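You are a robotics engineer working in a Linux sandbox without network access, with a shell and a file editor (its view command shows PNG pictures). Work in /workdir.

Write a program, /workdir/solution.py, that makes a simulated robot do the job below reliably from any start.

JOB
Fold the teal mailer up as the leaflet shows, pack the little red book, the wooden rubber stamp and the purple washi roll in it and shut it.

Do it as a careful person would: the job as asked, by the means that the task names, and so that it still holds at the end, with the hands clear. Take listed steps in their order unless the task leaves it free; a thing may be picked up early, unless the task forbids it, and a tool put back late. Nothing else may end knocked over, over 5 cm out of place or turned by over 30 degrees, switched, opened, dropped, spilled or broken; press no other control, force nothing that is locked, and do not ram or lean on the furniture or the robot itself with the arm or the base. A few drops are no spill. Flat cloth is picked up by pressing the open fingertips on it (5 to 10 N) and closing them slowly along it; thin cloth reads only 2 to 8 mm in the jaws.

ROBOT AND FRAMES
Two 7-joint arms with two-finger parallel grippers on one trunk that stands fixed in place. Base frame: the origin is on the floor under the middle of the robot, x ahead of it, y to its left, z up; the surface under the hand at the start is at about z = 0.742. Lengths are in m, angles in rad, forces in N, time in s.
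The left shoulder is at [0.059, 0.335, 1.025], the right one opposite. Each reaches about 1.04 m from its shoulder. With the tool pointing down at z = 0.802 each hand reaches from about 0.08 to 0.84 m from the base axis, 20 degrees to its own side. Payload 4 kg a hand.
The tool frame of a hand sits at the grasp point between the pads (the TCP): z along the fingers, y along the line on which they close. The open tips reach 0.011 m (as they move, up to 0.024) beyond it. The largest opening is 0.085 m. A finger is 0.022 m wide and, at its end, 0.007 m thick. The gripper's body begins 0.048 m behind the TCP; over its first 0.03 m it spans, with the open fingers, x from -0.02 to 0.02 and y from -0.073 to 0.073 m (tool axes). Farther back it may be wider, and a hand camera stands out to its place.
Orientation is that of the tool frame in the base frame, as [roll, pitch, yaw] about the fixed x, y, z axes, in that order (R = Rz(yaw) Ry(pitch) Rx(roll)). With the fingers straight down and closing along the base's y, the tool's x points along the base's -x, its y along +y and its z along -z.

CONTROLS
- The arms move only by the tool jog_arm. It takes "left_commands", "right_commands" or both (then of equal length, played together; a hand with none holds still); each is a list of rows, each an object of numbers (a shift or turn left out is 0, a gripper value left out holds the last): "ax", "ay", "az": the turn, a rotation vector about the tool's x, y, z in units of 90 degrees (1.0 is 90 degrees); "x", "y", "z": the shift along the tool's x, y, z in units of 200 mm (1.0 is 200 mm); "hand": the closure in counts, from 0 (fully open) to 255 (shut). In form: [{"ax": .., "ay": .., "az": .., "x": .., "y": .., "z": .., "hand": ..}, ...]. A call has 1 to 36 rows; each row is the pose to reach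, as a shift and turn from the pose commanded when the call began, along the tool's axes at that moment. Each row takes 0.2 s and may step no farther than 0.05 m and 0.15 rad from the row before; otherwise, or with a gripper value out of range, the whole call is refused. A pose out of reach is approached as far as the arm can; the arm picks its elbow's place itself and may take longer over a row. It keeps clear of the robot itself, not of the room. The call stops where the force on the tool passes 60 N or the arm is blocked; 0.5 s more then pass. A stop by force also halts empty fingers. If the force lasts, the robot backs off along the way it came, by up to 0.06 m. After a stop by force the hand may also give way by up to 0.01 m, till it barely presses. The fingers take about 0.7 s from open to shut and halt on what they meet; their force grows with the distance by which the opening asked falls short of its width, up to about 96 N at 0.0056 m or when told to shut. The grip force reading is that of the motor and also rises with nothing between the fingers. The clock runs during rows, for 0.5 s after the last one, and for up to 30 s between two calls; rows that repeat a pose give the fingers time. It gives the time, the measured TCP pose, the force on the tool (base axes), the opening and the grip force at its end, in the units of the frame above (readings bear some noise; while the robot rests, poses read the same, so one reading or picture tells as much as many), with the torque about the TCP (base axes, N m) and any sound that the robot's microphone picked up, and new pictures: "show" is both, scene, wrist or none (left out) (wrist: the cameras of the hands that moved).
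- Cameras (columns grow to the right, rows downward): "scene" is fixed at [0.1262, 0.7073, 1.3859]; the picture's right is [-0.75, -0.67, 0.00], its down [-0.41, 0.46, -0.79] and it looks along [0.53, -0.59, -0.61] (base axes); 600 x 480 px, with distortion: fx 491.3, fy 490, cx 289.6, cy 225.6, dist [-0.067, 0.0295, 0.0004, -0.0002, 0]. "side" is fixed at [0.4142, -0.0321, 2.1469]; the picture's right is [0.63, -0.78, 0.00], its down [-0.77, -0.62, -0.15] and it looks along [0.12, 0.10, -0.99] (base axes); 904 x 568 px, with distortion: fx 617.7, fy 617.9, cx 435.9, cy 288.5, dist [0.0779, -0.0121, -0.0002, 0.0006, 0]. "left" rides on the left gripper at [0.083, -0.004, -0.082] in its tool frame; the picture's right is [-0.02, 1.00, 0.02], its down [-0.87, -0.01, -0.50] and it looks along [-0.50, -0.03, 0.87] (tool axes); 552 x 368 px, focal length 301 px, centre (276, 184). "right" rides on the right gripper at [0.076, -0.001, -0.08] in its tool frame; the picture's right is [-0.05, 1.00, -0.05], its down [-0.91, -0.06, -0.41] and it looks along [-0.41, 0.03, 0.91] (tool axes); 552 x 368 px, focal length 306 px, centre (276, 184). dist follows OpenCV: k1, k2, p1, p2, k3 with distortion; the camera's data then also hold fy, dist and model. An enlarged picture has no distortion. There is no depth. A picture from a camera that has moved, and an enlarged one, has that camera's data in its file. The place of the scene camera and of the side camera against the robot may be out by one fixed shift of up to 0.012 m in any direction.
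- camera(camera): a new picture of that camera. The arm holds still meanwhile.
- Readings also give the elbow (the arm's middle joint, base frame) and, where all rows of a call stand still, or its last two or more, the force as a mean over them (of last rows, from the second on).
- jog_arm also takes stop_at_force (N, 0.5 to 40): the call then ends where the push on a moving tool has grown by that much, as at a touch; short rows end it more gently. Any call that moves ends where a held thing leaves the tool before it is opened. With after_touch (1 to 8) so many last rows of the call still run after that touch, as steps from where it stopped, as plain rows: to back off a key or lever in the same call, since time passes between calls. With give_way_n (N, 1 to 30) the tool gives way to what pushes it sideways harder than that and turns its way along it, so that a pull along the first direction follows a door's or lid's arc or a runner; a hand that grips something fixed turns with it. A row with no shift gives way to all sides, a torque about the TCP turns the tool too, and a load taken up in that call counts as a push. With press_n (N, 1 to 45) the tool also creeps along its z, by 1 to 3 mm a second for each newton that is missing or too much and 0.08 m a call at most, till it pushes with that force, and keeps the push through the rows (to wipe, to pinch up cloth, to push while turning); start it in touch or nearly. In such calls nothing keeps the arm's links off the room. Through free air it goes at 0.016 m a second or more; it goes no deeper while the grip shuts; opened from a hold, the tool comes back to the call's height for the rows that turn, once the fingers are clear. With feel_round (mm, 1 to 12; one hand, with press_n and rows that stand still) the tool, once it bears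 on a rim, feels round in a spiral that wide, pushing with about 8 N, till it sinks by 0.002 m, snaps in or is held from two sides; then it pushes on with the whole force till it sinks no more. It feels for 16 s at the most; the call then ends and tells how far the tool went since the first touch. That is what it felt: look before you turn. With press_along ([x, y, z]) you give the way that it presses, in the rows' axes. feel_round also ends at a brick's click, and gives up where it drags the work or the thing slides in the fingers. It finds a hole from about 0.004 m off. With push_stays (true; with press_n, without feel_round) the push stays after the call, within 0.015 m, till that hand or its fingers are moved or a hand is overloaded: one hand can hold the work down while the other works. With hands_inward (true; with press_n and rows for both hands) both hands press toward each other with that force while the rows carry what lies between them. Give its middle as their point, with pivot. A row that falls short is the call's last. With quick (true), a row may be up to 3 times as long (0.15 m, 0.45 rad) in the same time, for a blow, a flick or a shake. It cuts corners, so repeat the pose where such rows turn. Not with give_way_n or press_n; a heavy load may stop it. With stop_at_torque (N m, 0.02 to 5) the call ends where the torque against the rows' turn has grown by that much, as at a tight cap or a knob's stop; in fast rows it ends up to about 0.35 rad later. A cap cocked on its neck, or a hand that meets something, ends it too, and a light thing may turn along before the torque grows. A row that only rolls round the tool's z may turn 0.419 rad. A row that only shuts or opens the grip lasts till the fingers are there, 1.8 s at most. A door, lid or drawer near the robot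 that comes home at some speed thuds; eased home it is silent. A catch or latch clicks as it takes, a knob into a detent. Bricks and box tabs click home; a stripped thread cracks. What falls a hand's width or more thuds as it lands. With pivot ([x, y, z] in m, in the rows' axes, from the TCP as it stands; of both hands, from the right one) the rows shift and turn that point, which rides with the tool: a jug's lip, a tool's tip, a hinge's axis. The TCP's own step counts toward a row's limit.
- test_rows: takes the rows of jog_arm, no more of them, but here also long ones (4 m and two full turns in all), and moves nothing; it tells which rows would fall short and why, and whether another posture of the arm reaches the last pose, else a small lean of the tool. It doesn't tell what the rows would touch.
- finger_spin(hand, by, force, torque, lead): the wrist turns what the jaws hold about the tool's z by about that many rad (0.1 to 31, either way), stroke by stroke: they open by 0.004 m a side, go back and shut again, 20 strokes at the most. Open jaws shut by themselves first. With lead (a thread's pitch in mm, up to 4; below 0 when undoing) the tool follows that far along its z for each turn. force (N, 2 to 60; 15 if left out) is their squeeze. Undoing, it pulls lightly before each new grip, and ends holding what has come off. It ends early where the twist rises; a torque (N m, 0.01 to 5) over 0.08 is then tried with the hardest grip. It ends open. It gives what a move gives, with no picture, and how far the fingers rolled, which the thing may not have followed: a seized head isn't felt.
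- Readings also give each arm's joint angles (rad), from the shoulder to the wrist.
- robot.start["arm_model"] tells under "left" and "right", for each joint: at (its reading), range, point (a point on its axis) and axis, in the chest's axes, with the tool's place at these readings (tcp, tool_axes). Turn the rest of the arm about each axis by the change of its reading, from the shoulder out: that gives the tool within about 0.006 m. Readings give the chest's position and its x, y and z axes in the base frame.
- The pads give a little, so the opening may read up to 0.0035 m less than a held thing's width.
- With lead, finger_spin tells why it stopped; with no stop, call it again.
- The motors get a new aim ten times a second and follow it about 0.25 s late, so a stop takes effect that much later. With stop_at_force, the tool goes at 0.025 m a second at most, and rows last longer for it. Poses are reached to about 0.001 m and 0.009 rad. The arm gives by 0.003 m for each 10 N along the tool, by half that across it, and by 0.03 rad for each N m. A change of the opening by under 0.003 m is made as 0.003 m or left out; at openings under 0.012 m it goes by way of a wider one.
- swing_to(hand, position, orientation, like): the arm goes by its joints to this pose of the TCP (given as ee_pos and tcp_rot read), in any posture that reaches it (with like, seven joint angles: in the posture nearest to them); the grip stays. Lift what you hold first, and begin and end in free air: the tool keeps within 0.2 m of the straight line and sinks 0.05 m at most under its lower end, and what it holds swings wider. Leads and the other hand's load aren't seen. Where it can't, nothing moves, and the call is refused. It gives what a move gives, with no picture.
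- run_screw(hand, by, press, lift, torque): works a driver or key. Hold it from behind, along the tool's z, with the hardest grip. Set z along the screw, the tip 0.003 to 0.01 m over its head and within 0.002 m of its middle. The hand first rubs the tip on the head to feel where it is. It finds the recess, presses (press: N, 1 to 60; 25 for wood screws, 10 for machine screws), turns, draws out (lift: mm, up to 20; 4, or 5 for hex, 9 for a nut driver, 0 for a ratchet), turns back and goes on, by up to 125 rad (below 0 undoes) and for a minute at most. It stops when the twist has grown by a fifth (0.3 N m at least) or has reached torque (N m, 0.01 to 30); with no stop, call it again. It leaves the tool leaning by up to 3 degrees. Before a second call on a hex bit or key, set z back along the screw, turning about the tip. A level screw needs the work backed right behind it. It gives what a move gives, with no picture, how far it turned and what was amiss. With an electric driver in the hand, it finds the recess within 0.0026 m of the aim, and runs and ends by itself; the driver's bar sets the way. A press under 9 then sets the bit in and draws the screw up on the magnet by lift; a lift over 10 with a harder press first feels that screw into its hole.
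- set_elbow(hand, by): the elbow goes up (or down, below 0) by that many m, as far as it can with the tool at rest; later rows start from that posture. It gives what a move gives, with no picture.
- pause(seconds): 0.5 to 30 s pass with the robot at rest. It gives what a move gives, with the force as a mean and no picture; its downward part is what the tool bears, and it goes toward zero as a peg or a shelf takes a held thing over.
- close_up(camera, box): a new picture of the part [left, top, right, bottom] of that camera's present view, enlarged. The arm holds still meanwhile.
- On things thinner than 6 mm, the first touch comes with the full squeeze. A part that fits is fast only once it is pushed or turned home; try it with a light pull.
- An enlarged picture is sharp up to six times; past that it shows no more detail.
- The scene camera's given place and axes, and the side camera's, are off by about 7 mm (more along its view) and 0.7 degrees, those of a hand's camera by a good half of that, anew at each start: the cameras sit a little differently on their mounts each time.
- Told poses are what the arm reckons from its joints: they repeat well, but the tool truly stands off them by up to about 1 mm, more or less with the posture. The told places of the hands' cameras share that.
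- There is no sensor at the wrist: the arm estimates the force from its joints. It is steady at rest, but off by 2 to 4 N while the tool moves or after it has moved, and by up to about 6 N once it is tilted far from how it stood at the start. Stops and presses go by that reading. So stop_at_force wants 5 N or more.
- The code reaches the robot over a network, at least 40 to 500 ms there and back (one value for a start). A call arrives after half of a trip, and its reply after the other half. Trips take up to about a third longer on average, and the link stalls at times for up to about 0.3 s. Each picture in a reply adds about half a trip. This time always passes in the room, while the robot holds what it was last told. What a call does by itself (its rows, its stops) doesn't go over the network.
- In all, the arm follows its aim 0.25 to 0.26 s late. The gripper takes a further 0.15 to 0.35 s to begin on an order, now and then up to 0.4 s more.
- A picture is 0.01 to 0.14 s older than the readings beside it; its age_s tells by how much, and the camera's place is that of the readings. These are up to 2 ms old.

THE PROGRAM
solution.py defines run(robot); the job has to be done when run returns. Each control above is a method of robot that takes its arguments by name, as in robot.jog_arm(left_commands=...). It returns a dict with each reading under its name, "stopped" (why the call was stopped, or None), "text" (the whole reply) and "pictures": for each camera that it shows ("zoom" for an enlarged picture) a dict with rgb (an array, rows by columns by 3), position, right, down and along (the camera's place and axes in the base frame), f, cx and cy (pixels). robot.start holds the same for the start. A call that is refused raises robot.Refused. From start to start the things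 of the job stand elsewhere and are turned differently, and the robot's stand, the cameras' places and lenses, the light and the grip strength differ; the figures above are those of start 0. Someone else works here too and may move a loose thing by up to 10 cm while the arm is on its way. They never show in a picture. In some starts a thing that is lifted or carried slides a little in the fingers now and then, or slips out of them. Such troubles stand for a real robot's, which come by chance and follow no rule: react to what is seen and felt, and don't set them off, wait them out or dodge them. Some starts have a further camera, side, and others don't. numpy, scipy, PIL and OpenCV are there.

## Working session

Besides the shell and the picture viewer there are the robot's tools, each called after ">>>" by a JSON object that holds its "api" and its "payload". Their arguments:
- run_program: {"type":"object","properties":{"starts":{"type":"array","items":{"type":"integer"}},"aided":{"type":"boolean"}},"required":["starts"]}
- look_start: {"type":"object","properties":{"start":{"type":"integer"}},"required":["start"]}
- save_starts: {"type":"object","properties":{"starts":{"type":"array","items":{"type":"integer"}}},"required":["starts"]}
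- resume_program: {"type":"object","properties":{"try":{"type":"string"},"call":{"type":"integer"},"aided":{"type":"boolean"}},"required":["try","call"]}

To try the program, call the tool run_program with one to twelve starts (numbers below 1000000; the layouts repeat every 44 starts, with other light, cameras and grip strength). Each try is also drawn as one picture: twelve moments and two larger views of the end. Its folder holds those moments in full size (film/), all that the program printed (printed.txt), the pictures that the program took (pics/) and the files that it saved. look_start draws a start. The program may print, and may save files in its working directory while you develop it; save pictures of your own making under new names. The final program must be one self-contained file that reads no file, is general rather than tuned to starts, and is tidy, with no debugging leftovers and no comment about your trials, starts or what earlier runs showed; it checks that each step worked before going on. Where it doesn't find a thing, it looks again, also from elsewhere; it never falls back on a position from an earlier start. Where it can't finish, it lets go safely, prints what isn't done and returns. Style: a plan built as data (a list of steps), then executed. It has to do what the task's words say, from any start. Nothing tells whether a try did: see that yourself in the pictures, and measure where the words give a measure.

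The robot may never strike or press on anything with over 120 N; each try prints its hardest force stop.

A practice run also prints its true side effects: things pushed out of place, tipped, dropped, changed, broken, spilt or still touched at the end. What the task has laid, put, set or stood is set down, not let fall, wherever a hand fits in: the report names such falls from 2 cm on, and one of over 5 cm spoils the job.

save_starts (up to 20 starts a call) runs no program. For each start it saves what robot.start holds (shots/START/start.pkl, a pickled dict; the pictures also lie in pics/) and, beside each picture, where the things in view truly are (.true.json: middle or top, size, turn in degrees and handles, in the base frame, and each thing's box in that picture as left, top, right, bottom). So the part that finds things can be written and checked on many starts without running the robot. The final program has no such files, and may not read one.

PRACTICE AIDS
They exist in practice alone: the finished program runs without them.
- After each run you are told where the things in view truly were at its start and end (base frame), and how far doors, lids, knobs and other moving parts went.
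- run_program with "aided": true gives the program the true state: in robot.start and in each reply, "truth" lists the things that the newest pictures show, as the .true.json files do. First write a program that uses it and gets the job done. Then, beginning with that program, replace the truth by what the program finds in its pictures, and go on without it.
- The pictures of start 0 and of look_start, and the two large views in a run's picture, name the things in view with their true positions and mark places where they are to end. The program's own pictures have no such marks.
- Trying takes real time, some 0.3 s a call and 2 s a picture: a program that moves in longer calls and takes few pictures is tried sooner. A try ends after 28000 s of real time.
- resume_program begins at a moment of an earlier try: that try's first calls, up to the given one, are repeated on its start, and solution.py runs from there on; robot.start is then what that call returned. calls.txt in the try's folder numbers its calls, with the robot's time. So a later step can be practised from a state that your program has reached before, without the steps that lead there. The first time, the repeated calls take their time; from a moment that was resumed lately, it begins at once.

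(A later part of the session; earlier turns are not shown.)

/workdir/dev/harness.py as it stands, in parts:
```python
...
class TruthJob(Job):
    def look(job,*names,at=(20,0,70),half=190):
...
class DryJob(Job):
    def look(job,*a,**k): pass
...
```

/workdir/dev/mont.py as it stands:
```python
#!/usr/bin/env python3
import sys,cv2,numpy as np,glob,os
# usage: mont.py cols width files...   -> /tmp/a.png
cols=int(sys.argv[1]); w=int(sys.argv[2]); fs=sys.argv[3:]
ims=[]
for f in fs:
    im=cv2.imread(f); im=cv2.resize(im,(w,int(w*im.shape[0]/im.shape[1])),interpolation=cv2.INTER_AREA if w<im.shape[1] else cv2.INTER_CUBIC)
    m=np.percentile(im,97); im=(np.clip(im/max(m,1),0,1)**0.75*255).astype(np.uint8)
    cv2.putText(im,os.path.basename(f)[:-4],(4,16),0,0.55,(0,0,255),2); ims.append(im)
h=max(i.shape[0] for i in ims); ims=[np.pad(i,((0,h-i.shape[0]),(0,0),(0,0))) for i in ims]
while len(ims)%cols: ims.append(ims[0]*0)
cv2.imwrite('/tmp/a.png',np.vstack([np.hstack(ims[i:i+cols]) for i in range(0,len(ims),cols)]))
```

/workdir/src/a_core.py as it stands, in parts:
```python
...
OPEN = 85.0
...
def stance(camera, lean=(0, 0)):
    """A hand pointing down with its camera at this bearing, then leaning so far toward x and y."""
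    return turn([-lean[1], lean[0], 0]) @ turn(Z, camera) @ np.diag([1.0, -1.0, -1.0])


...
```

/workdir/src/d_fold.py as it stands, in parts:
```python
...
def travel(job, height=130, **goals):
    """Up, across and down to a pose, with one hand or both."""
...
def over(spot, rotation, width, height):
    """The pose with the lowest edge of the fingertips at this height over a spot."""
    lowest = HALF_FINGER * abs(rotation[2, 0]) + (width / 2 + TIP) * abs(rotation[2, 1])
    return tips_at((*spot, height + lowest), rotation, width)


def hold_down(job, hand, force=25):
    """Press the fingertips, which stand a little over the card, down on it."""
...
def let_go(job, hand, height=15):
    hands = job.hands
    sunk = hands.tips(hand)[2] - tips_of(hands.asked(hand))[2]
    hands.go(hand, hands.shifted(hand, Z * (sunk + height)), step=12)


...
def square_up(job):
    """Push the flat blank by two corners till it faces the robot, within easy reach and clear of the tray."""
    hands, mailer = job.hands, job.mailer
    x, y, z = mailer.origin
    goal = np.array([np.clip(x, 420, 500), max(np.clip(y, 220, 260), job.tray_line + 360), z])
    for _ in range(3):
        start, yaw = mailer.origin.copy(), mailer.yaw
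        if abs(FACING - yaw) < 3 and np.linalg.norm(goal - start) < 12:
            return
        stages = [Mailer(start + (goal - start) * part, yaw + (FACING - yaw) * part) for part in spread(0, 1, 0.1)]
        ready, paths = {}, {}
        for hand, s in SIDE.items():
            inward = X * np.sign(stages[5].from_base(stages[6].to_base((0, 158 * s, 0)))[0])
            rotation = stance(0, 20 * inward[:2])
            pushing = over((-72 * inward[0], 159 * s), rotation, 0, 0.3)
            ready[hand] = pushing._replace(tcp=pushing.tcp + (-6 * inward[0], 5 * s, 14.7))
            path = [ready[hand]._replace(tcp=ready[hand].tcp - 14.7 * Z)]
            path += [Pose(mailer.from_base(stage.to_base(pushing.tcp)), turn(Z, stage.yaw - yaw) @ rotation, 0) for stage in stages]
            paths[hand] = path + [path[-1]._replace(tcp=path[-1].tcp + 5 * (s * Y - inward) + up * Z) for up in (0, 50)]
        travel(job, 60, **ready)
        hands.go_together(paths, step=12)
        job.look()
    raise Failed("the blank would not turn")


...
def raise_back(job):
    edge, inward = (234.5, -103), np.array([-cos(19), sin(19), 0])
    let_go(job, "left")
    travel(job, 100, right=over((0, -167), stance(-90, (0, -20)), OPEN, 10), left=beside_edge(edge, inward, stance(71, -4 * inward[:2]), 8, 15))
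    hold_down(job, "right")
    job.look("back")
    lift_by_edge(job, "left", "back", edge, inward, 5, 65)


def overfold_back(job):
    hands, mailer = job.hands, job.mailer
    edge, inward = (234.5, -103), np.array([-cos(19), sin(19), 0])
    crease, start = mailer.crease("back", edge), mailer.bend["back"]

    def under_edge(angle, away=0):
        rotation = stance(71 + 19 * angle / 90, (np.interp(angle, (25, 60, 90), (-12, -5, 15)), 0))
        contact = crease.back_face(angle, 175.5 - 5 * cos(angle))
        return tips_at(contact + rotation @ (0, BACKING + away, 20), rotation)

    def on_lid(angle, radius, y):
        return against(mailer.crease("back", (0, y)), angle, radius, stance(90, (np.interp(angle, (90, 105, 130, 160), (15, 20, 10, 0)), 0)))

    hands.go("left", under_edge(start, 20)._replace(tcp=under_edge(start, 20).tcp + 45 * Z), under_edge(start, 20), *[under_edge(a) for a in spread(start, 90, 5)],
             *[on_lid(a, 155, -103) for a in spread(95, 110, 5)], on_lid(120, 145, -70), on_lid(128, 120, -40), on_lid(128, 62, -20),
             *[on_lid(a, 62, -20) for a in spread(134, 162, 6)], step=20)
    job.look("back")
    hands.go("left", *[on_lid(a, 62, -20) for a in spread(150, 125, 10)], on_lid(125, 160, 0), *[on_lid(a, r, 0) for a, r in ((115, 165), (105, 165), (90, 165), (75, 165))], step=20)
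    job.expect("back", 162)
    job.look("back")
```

View /tmp/a.png

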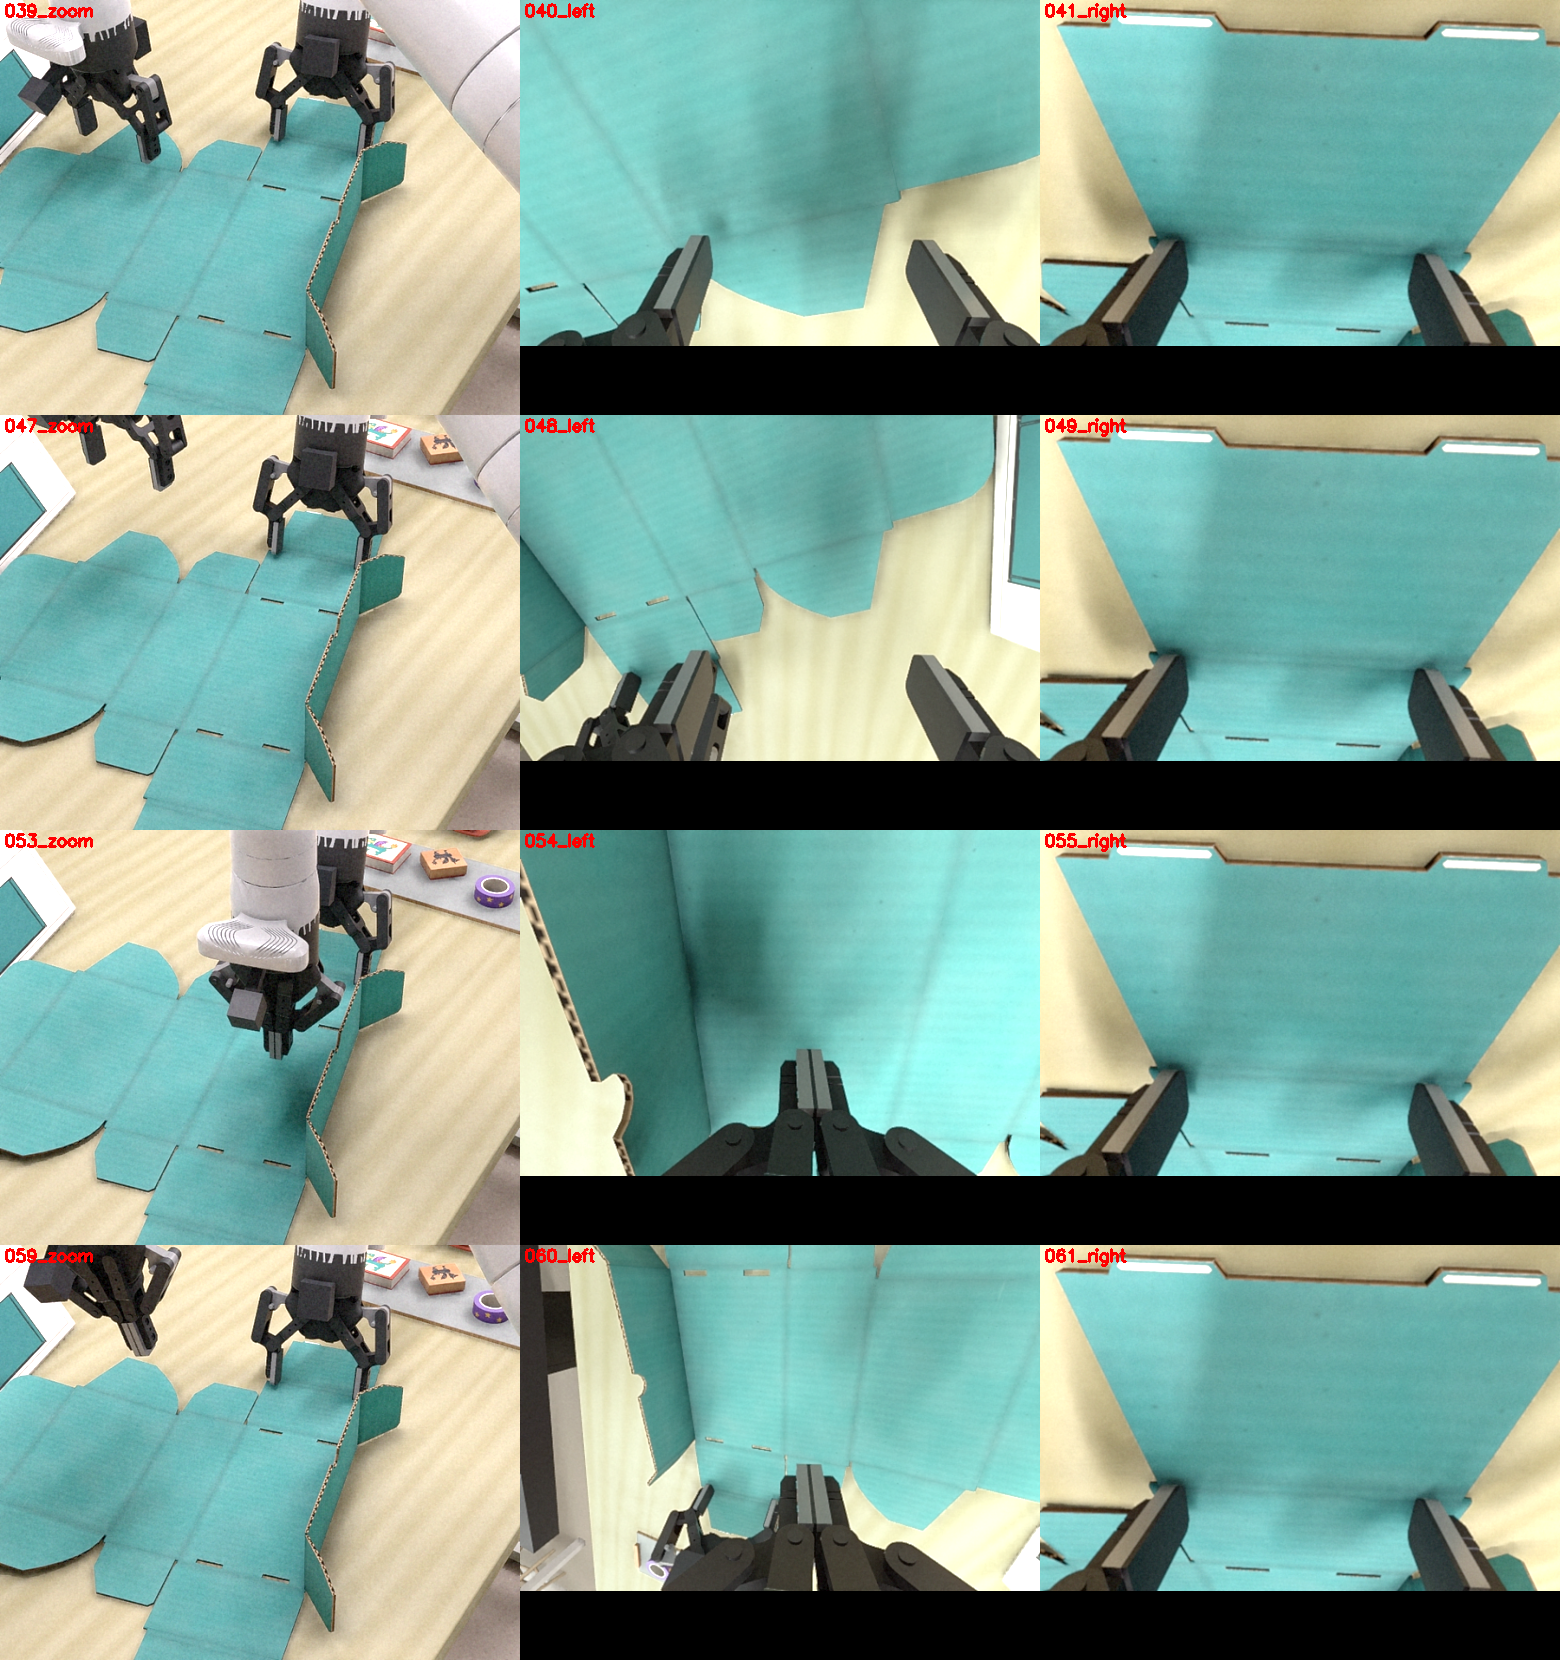

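```bash
cd /workdir && python3 - <<'E'
s=open('src/d_fold.py').read()
s=s.replace("np.clip(x, 420, 500)","np.clip(x - 22, 410, 495)")
s=s.replace("right=over((0, -167), stance(-90, (0, -20)), OPEN, 10), left=beside","right=over((5, -25), stance(-90, (0, -15)), 20, 10), left=beside").replace("edge, inward, 5, 65)","edge, inward, 7, 70)")
s=s.replace('''    crease, start = mailer.crease("back", edge), mailer.bend["back"]
''','''    let_go(job, "right")
    travel(job, 30, right=over((0, -167), stance(-90, (0, -20)), 60, 10))
    hold_down(job, "right")
    job.look("back")
    crease, start = mailer.crease("back", edge), mailer.bend["back"] + 0.6 * mailer.bend["lid"]
''')
open('src/d_fold.py','w').write(s)
E
dev/b2; dev/d4 | grep -v "HANDS (2";  python3 dev/dry.py 474 223 21 3 4
```

```text
-- 410 210 20
  t= 38.4 l+r n=11 HANDS-ARMS 34
  t= 53.2 l n=32 HANDS (-39, 'link-1/body') HANDS-ARMS -22
-- 410 320 17
  t= 38.4 l+r n=11 HANDS-ARMS 17
  t= 53.2 l n=32 HANDS (-39, 'link-1/body') HANDS-ARMS -22
-- 505 215 18
  t= 38.4 l+r n=11 HANDS-ARMS 8
  t= 40.1 r n= 4 HANDS-ARMS 21
  t= 41.4 r n= 2 HANDS-ARMS 28
  t= 43.3 l n= 5 HANDS-ARMS 28
  t= 44.8 l n= 3 HANDS-ARMS 30
  t= 45.9 l n= 1 HANDS-ARMS 31
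  t= 53.2 l n=32 HANDS (-39, 'link-1/body') HANDS-ARMS -22
-- 470 310 20
  t= 38.4 l+r n=11 HANDS-ARMS 2
  t= 40.1 r n= 4 HANDS-ARMS 28
  t= 41.4 r n= 2 HANDS-ARMS 38
  t= 43.3 l n= 5 HANDS-ARMS 37
  t= 44.8 l n= 3 HANDS-ARMS 38
  t= 45.9 l n= 1 HANDS-ARMS 39
  t= 53.2 l n=32 HANDS (-39, 'link-1/body') HANDS-ARMS -22
3 raise the back wall
  t= 35.3 l n= 3 floor:1(pad-1@0)
  t= 38.4 l+r n=11 HANDS-ARMS 18
  t= 40.1 r n= 4 HANDS-ARMS 37 floor:-1(pad-1@1) front:4(link1@2)
  t= 41.4 r n= 2 floor:1(pad-1@0)
  t= 43.3 l n= 5 lid:3(pad-1@3) right wing:2(pad1@4)
  t= 44.8 l n= 3 lid:3(pad-1@0) right wing:-1(pad1@0)
  t= 45.9 l n= 1 lid:3(pad-1@0) right wing:-3(pad1@0)
  t= 53.2 l n=32 HANDS (-39, 'link-1/body') HANDS-ARMS -22 lid:3(pad1@0) right wing:-1(pad1@0)
4 raise the back wall
  t= 54.7 r n= 3 floor:1(pad-1@0)
  t= 58.5 r n= 4 right top:-1(pad1@1) right inner:-1(pad1@1) right outer:-1(pad-1@2)
  t= 59.8 r n= 2 right outer:2(pad-1@0) right top:0(pad1@0) right inner:0(pad1@0)
  t= 67.9 l n=36 right wing:-5(pad-1@8)
time 74.50000000000001
```

>>> {"api": "run_program", "payload": {"starts": [16], "aided": true}}

```text
start 16: the program ran to its end; ended at 70 s after 37 calls; force stops 0; side effects: mailer is still touched; mailer right dust is still touched; picture: runs/021_start16/film.png
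truly, at the start (base frame, m): teal mailer middle [0.496, 0.224, 0.745], turned -95.0 degrees; little red book middle [0.649, -0.167, 0.757], turned -172.0 degrees; teal mailer inside top [0.5, 0.224, 0.746], turned -95.0 degrees; wooden rubber stamp middle [0.567, -0.193, 0.758], turned 50.0 degrees; purple washi roll middle [0.487, -0.179, 0.758], turned -75.0 degrees; order board middle [0.565, -0.174, 0.75], turned -80.0 degrees; teal mailer front wall middle [0.402, 0.233, 0.745], turned to 0.0 degrees (shut 90.0, open 0.0); teal mailer back wall middle [0.592, 0.216, 0.745], turned to -0.0 degrees (shut 90.0, open 0.0); teal mailer left outer wall middle [0.509, 0.359, 0.745], turned to -0.0 degrees (shut 90.0, open 0.0); teal mailer left front ear middle [0.414, 0.354, 0.745], turned to -0.0 degrees (shut 90.0, open 0.0); teal mailer right outer wall middle [0.484, 0.09, 0.745], turned to -0.0 degrees (shut 90.0, open 0.0); teal mailer left back ear middle [0.601, 0.337, 0.745], turned to 0.0 degrees (shut 90.0, open 0.0); teal mailer right front ear middle [0.392, 0.112, 0.745], turned to -0.0 degrees (shut 90.0, open 0.0); teal mailer right back ear middle [0.579, 0.095, 0.745], turned to 0.0 degrees (shut 90.0, open 0.0); teal mailer left wall top middle [0.512, 0.399, 0.745], turned to 0.0 degrees (shut 90.0, open 0.0); folded red t-shirt middle [0.673, -0.367, 0.773]
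truly, at the end (base frame, m): teal mailer middle [0.48, 0.222, 0.745], turned -70.0 degrees; little red book middle [0.649, -0.167, 0.757], turned -172.0 degrees; teal mailer inside top [0.484, 0.223, 0.746], turned -70.0 degrees; wooden rubber stamp middle [0.567, -0.193, 0.758], turned 50.0 degrees; purple washi roll middle [0.487, -0.179, 0.758], turned -75.0 degrees; teal mailer right lid wing middle [0.645, 0.16, 0.851], turned to 4.2 degrees (shut 90.0, open 0.0); teal mailer back wall middle [0.559, 0.25, 0.772], turned to 48.3 degrees (shut 90.0, open 0.0); teal mailer front wall middle [0.393, 0.19, 0.757], turned to 20.1 degrees (shut 90.0, open 0.0); teal mailer lid middle [0.608, 0.268, 0.85], turned to 12.6 degrees (shut 90.0, open 0.0); teal mailer right outer wall middle [0.526, 0.095, 0.745], turned to 0.0 degrees (shut 90.0, open 0.0); teal mailer tuck flap middle [0.649, 0.283, 0.929], turned to 0.0 degrees (shut 90.0, open 0.0); teal mailer right back ear middle [0.599, 0.136, 0.771], turned to 0.0 degrees (shut 90.0, open 0.0); teal mailer right front ear middle [0.435, 0.076, 0.757], turned to 0.0 degrees (shut 90.0, open 0.0); teal mailer right wall top middle [0.54, 0.058, 0.745], turned to 0.0 degrees (shut 90.0, open 0.0); teal mailer left outer wall middle [0.434, 0.349, 0.745], turned to 0.0 degrees (shut 90.0, open 0.0); teal mailer left back ear middle [0.516, 0.364, 0.771], turned to 0.0 degrees (shut 90.0, open 0.0)
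truly, parts that move: teal mailer front wall turns from 90 (shut) to 0 (open) degrees: 0 at the start, 0 to 25.8 on the way, 20.1 at the end; teal mailer back wall turns from 90 (shut) to 0 (open) degrees: -0 at the start, -0 to 48.3 on the way, 48.3 at the end; teal mailer left outer wall turns from 90 (shut) to 0 (open) degrees: -0 at the start, -0 to -0 on the way, 0 at the end; teal mailer left front ear turns from 90 (shut) to 0 (open) degrees: -0 at the start, -0 to -0 on the way, 0 at the end; teal mailer right outer wall turns from 90 (shut) to 0 (open) degrees: -0 at the start, -0 to -0 on the way, 0 at the end; teal mailer left back ear turns from 90 (shut) to 0 (open) degrees: 0 at the start, 0 to 0 on the way, 0 at the end; teal mailer right front ear turns from 90 (shut) to 0 (open) degrees: -0 at the start, -0 to -0 on the way, 0 at the end; teal mailer right back ear turns from 90 (shut) to 0 (open) degrees: 0 at the start, 0 to 0 on the way, 0 at the end
EXC
```

```bash
cd /workdir && dev/l | tail -n +20
```

```text
23   LOOK moved(0.0 0.0 0.0) z0 tilt 0 front=20
24 48s raise_front lF(-1 3 29) R(-98.7 -49.3 46.4) e(-0.4 0.7 0.3) F(2 -0 1) w0.0
27   LOOK moved(0.0 0.0 0.0) z0 tilt 0 front=20
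== 3 raise the back wall
28 52s let_go L(33.7 10.4 22.9) e(-0.2 0.4 0.1) F(-1 -0 -2) w0.0
29 56s travel L(201.6 -90.7 17.6) e(-0.3 1.0 -0.2) F(0 0 1) w84.7 R(5.3 -24.5 12.9) e(0.2 0.6 0.0) F(1 -1 -1) w20.5
30 58s hold_down R(6.4 -24.0 5.5) e(1.2 0.9 9.6) F(-2 -2 11) w20.5
31 59s hold_down R(7.4 -23.7 5.3) e(2.2 1.3 17.6) F(-6 -4 21) w20.9
34   LOOK moved(0.7 1.4 0.2) z0 tilt 0 front=20
35 64s take_edge L(197.4 -89.4 2.8) e(0.1 0.6 0.6) F(0 0 4) w85.1 rF(-6 -4 22)
36 65s take_edge L(194.2 -88.2 2.5) e(2.8 -0.2 0.3) F(6 -2 2) w85.1 rF(-6 -4 22)
37 70s lift_by_edge L(114.5 -87.7 150.8) e(-52.6 10.1 10.5) F(5 -1 2) w85.1 rF(-6 -4 21)
   ! left hand out of reach, approached as far as the arm can: row 21 (row 21: the arm would meet the other arm; short by 0.01 m and 0.0 rad)
t}'); PLAN[i].action(job,*PLAN[i].arguments)
                                   ~~~~~~~~~~~~~~^^^^^^^^^^^^^^^^^^^^^^^^
  File "solution.py", line 409, in raise_back
    lift_by_edge(job, "left", "back", edge, inward, 7, 70)
    ~~~~~~~~~~~~^^^^^^^^^^^^^^^^^^^^^^^^^^^^^^^^^^^^^^^^^^
  File "solution.py", line 379, in lift_by_edge
    hands.go(hand, *[pad_at(crease.carry(contact - inward * away, a), inward, rotation) for away, a in way], step=15)
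    ~~~~~~~~^^^^^^^^^^^^^^^^^^^^^^^^^^^^^^^^^^^^^^^^^^^^^^^^^^^^^^^^^^^^^^^^^^^^^^^^^^^^^^^^^^^^^^^^^^^^^^^^^^^^^^^^^
  File "solution.py", line 226, in go
    return self.go_together({hand: poses}, **options)
           ~~~~~~~~~~~~~~~~^^^^^^^^^^^^^^^^^^^^^^^^^^
  File "solution.py", line 242, in go_together
    raise Failed("a move fell short: " + str(self.reading["stopped"] or "out of reach"))
<run_path>.Failed: a move fell short: out of reach
```

```bash
cd /workdir && dev/l | head -20; ls runs/021*/pics | tr '\n' ' ' | head -c 600; dev/mont.py 3 520 runs/021*/pics/02[1-9]*.png
```

```text
021_start16
== 0 find the blank
0   LOOK moved(496.4 224.2 -5.1) z0 tilt 0 
== 1 turn the blank to face the robot
1 6s travel L(77.6 164.5 18.6) e(-0.3 0.6 -0.2) F(-1 -1 -0) w0.0 R(-78.5 -162.9 18.9) e(-0.5 1.1 0.1) F(0 1 0) w0.0
2 11s square_up L(-19.8 177.6 54.8) e(-0.8 -0.1 0.7) F(-0 -1 1) w0.0 R(-25.2 -181.0 54.3) e(-0.4 0.4 0.2) F(-1 -1 -2) w0.0
5   LOOK moved(-19.7 -6.9 24.2) z0 tilt 0 
== 2 raise the front wall
6 17s travel L(37.3 10.3 15.4) e(-0.6 0.2 -0.4) F(-0 0 -0) w0.0 R(-97.5 -25.3 17.9) e(0.1 0.7 -0.1) F(-0 -0 0) w85.1
7 19s hold_down L(37.7 10.7 7.6) e(-0.3 0.8 10.8) F(-5 4 24) w0.0
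8 20s hold_down L(37.8 10.7 7.7) e(-0.3 0.8 14.4) F(-7 5 30) w0.0
11   LOOK moved(0.2 0.0 0.1) z0 tilt 0 
12 23s take_edge lF(-6 5 30) R(-93.6 -25.9 3.6) e(-1.0 0.1 1.4) F(-2 0 3) w85.1
13 25s take_edge lF(-6 5 30) R(-88.9 -25.4 3.2) e(-3.2 0.7 1.0) F(-6 -1 4) w85.1
14 26s take_edge lF(-2 4 30) R(-86.0 -25.7 3.1) e(-4.8 0.4 0.7) F(-9 -2 4) w85.5
15 28s take_edge lF(-1 3 30) R(-85.9 -25.7 3.0) e(-6.7 0.4 0.6) F(-11 -3 4) w85.5
16 35s lift_by_edge lF(-2 3 30) R(-89.6 -25.3 62.4) e(0.3 0.8 0.3) F(1 -0 -0) w85.1
19   LOOK moved(3.9 -0.3 0.5) z0 tilt 0 front=26
20 43s raise_front lF(-1 3 30) R(-1.8 -48.8 11.7) e(0.8 1.2 0.3) F(-1 -1 -1) w0.0
23   LOOK moved(0.0 0.0 0.0) z0 tilt 0 front=20
000_left.json 000_left.png 000_right.json 000_right.png 000_scene.json 000_scene.png 000_side.json 000_side.png 004_zoom.json 004_zoom.png 006_left.json 006_left.png 007_right.json 007_right.png 012_zoom.json 012_zoom.png 013_left.json 013_left.png 014_right.json 014_right.png 022_zoom.json 022_zoom.png 023_left.json 023_left.png 024_right.json 024_right.png 027_zoom.json 027_zoom.png 028_left.json 028_left.png 029_right.json 029_right.png 032_zoom.json 032_zoom.png 033_left.json 033_left.png 034_right.json 034_right.png 040_zoom.json 040_zoom.png 041_left.json 041_left.png 042_right.json 042_
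```

View /tmp/a.png

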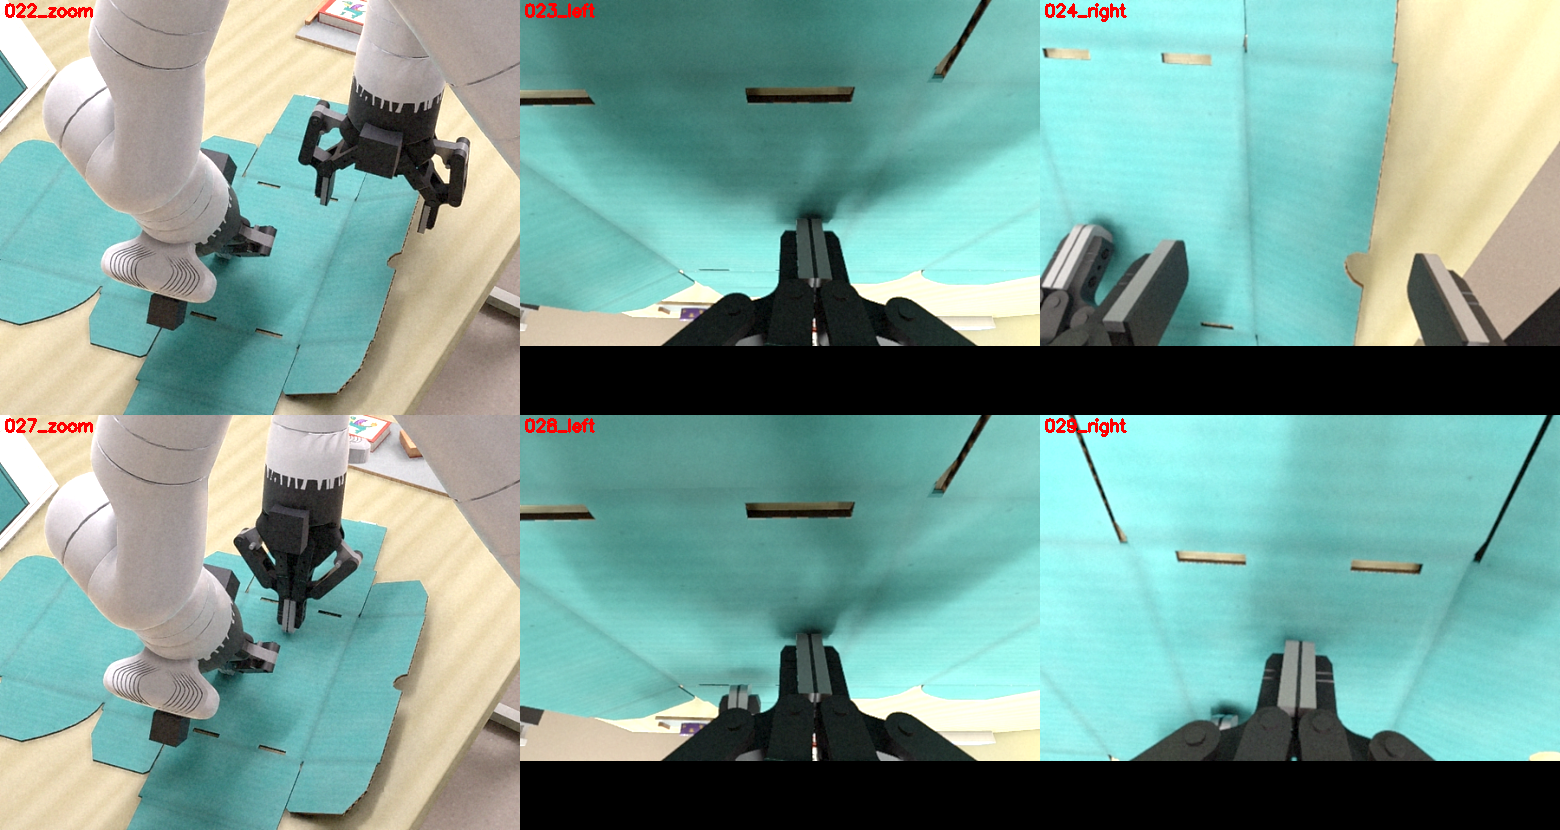

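```bash
cd /workdir && ls && wc -l src/*.py dev/*
```

```text
__pycache__
dev
pics
runs
shots
solution.py
src
start0
  273 src/a_core.py
  162 src/d_fold.py
   27 src/z_plan.py
    2 dev/b
   11 dev/b2
    2 dev/d4
  123 dev/dry.py
   19 dev/e1.py
   31 dev/e2.py
   18 dev/e3.py
   88 dev/harness.py
    3 dev/l
    3 dev/last
  127 dev/lib.py
   12 dev/mont.py
   22 dev/rect.py
  923 total
```

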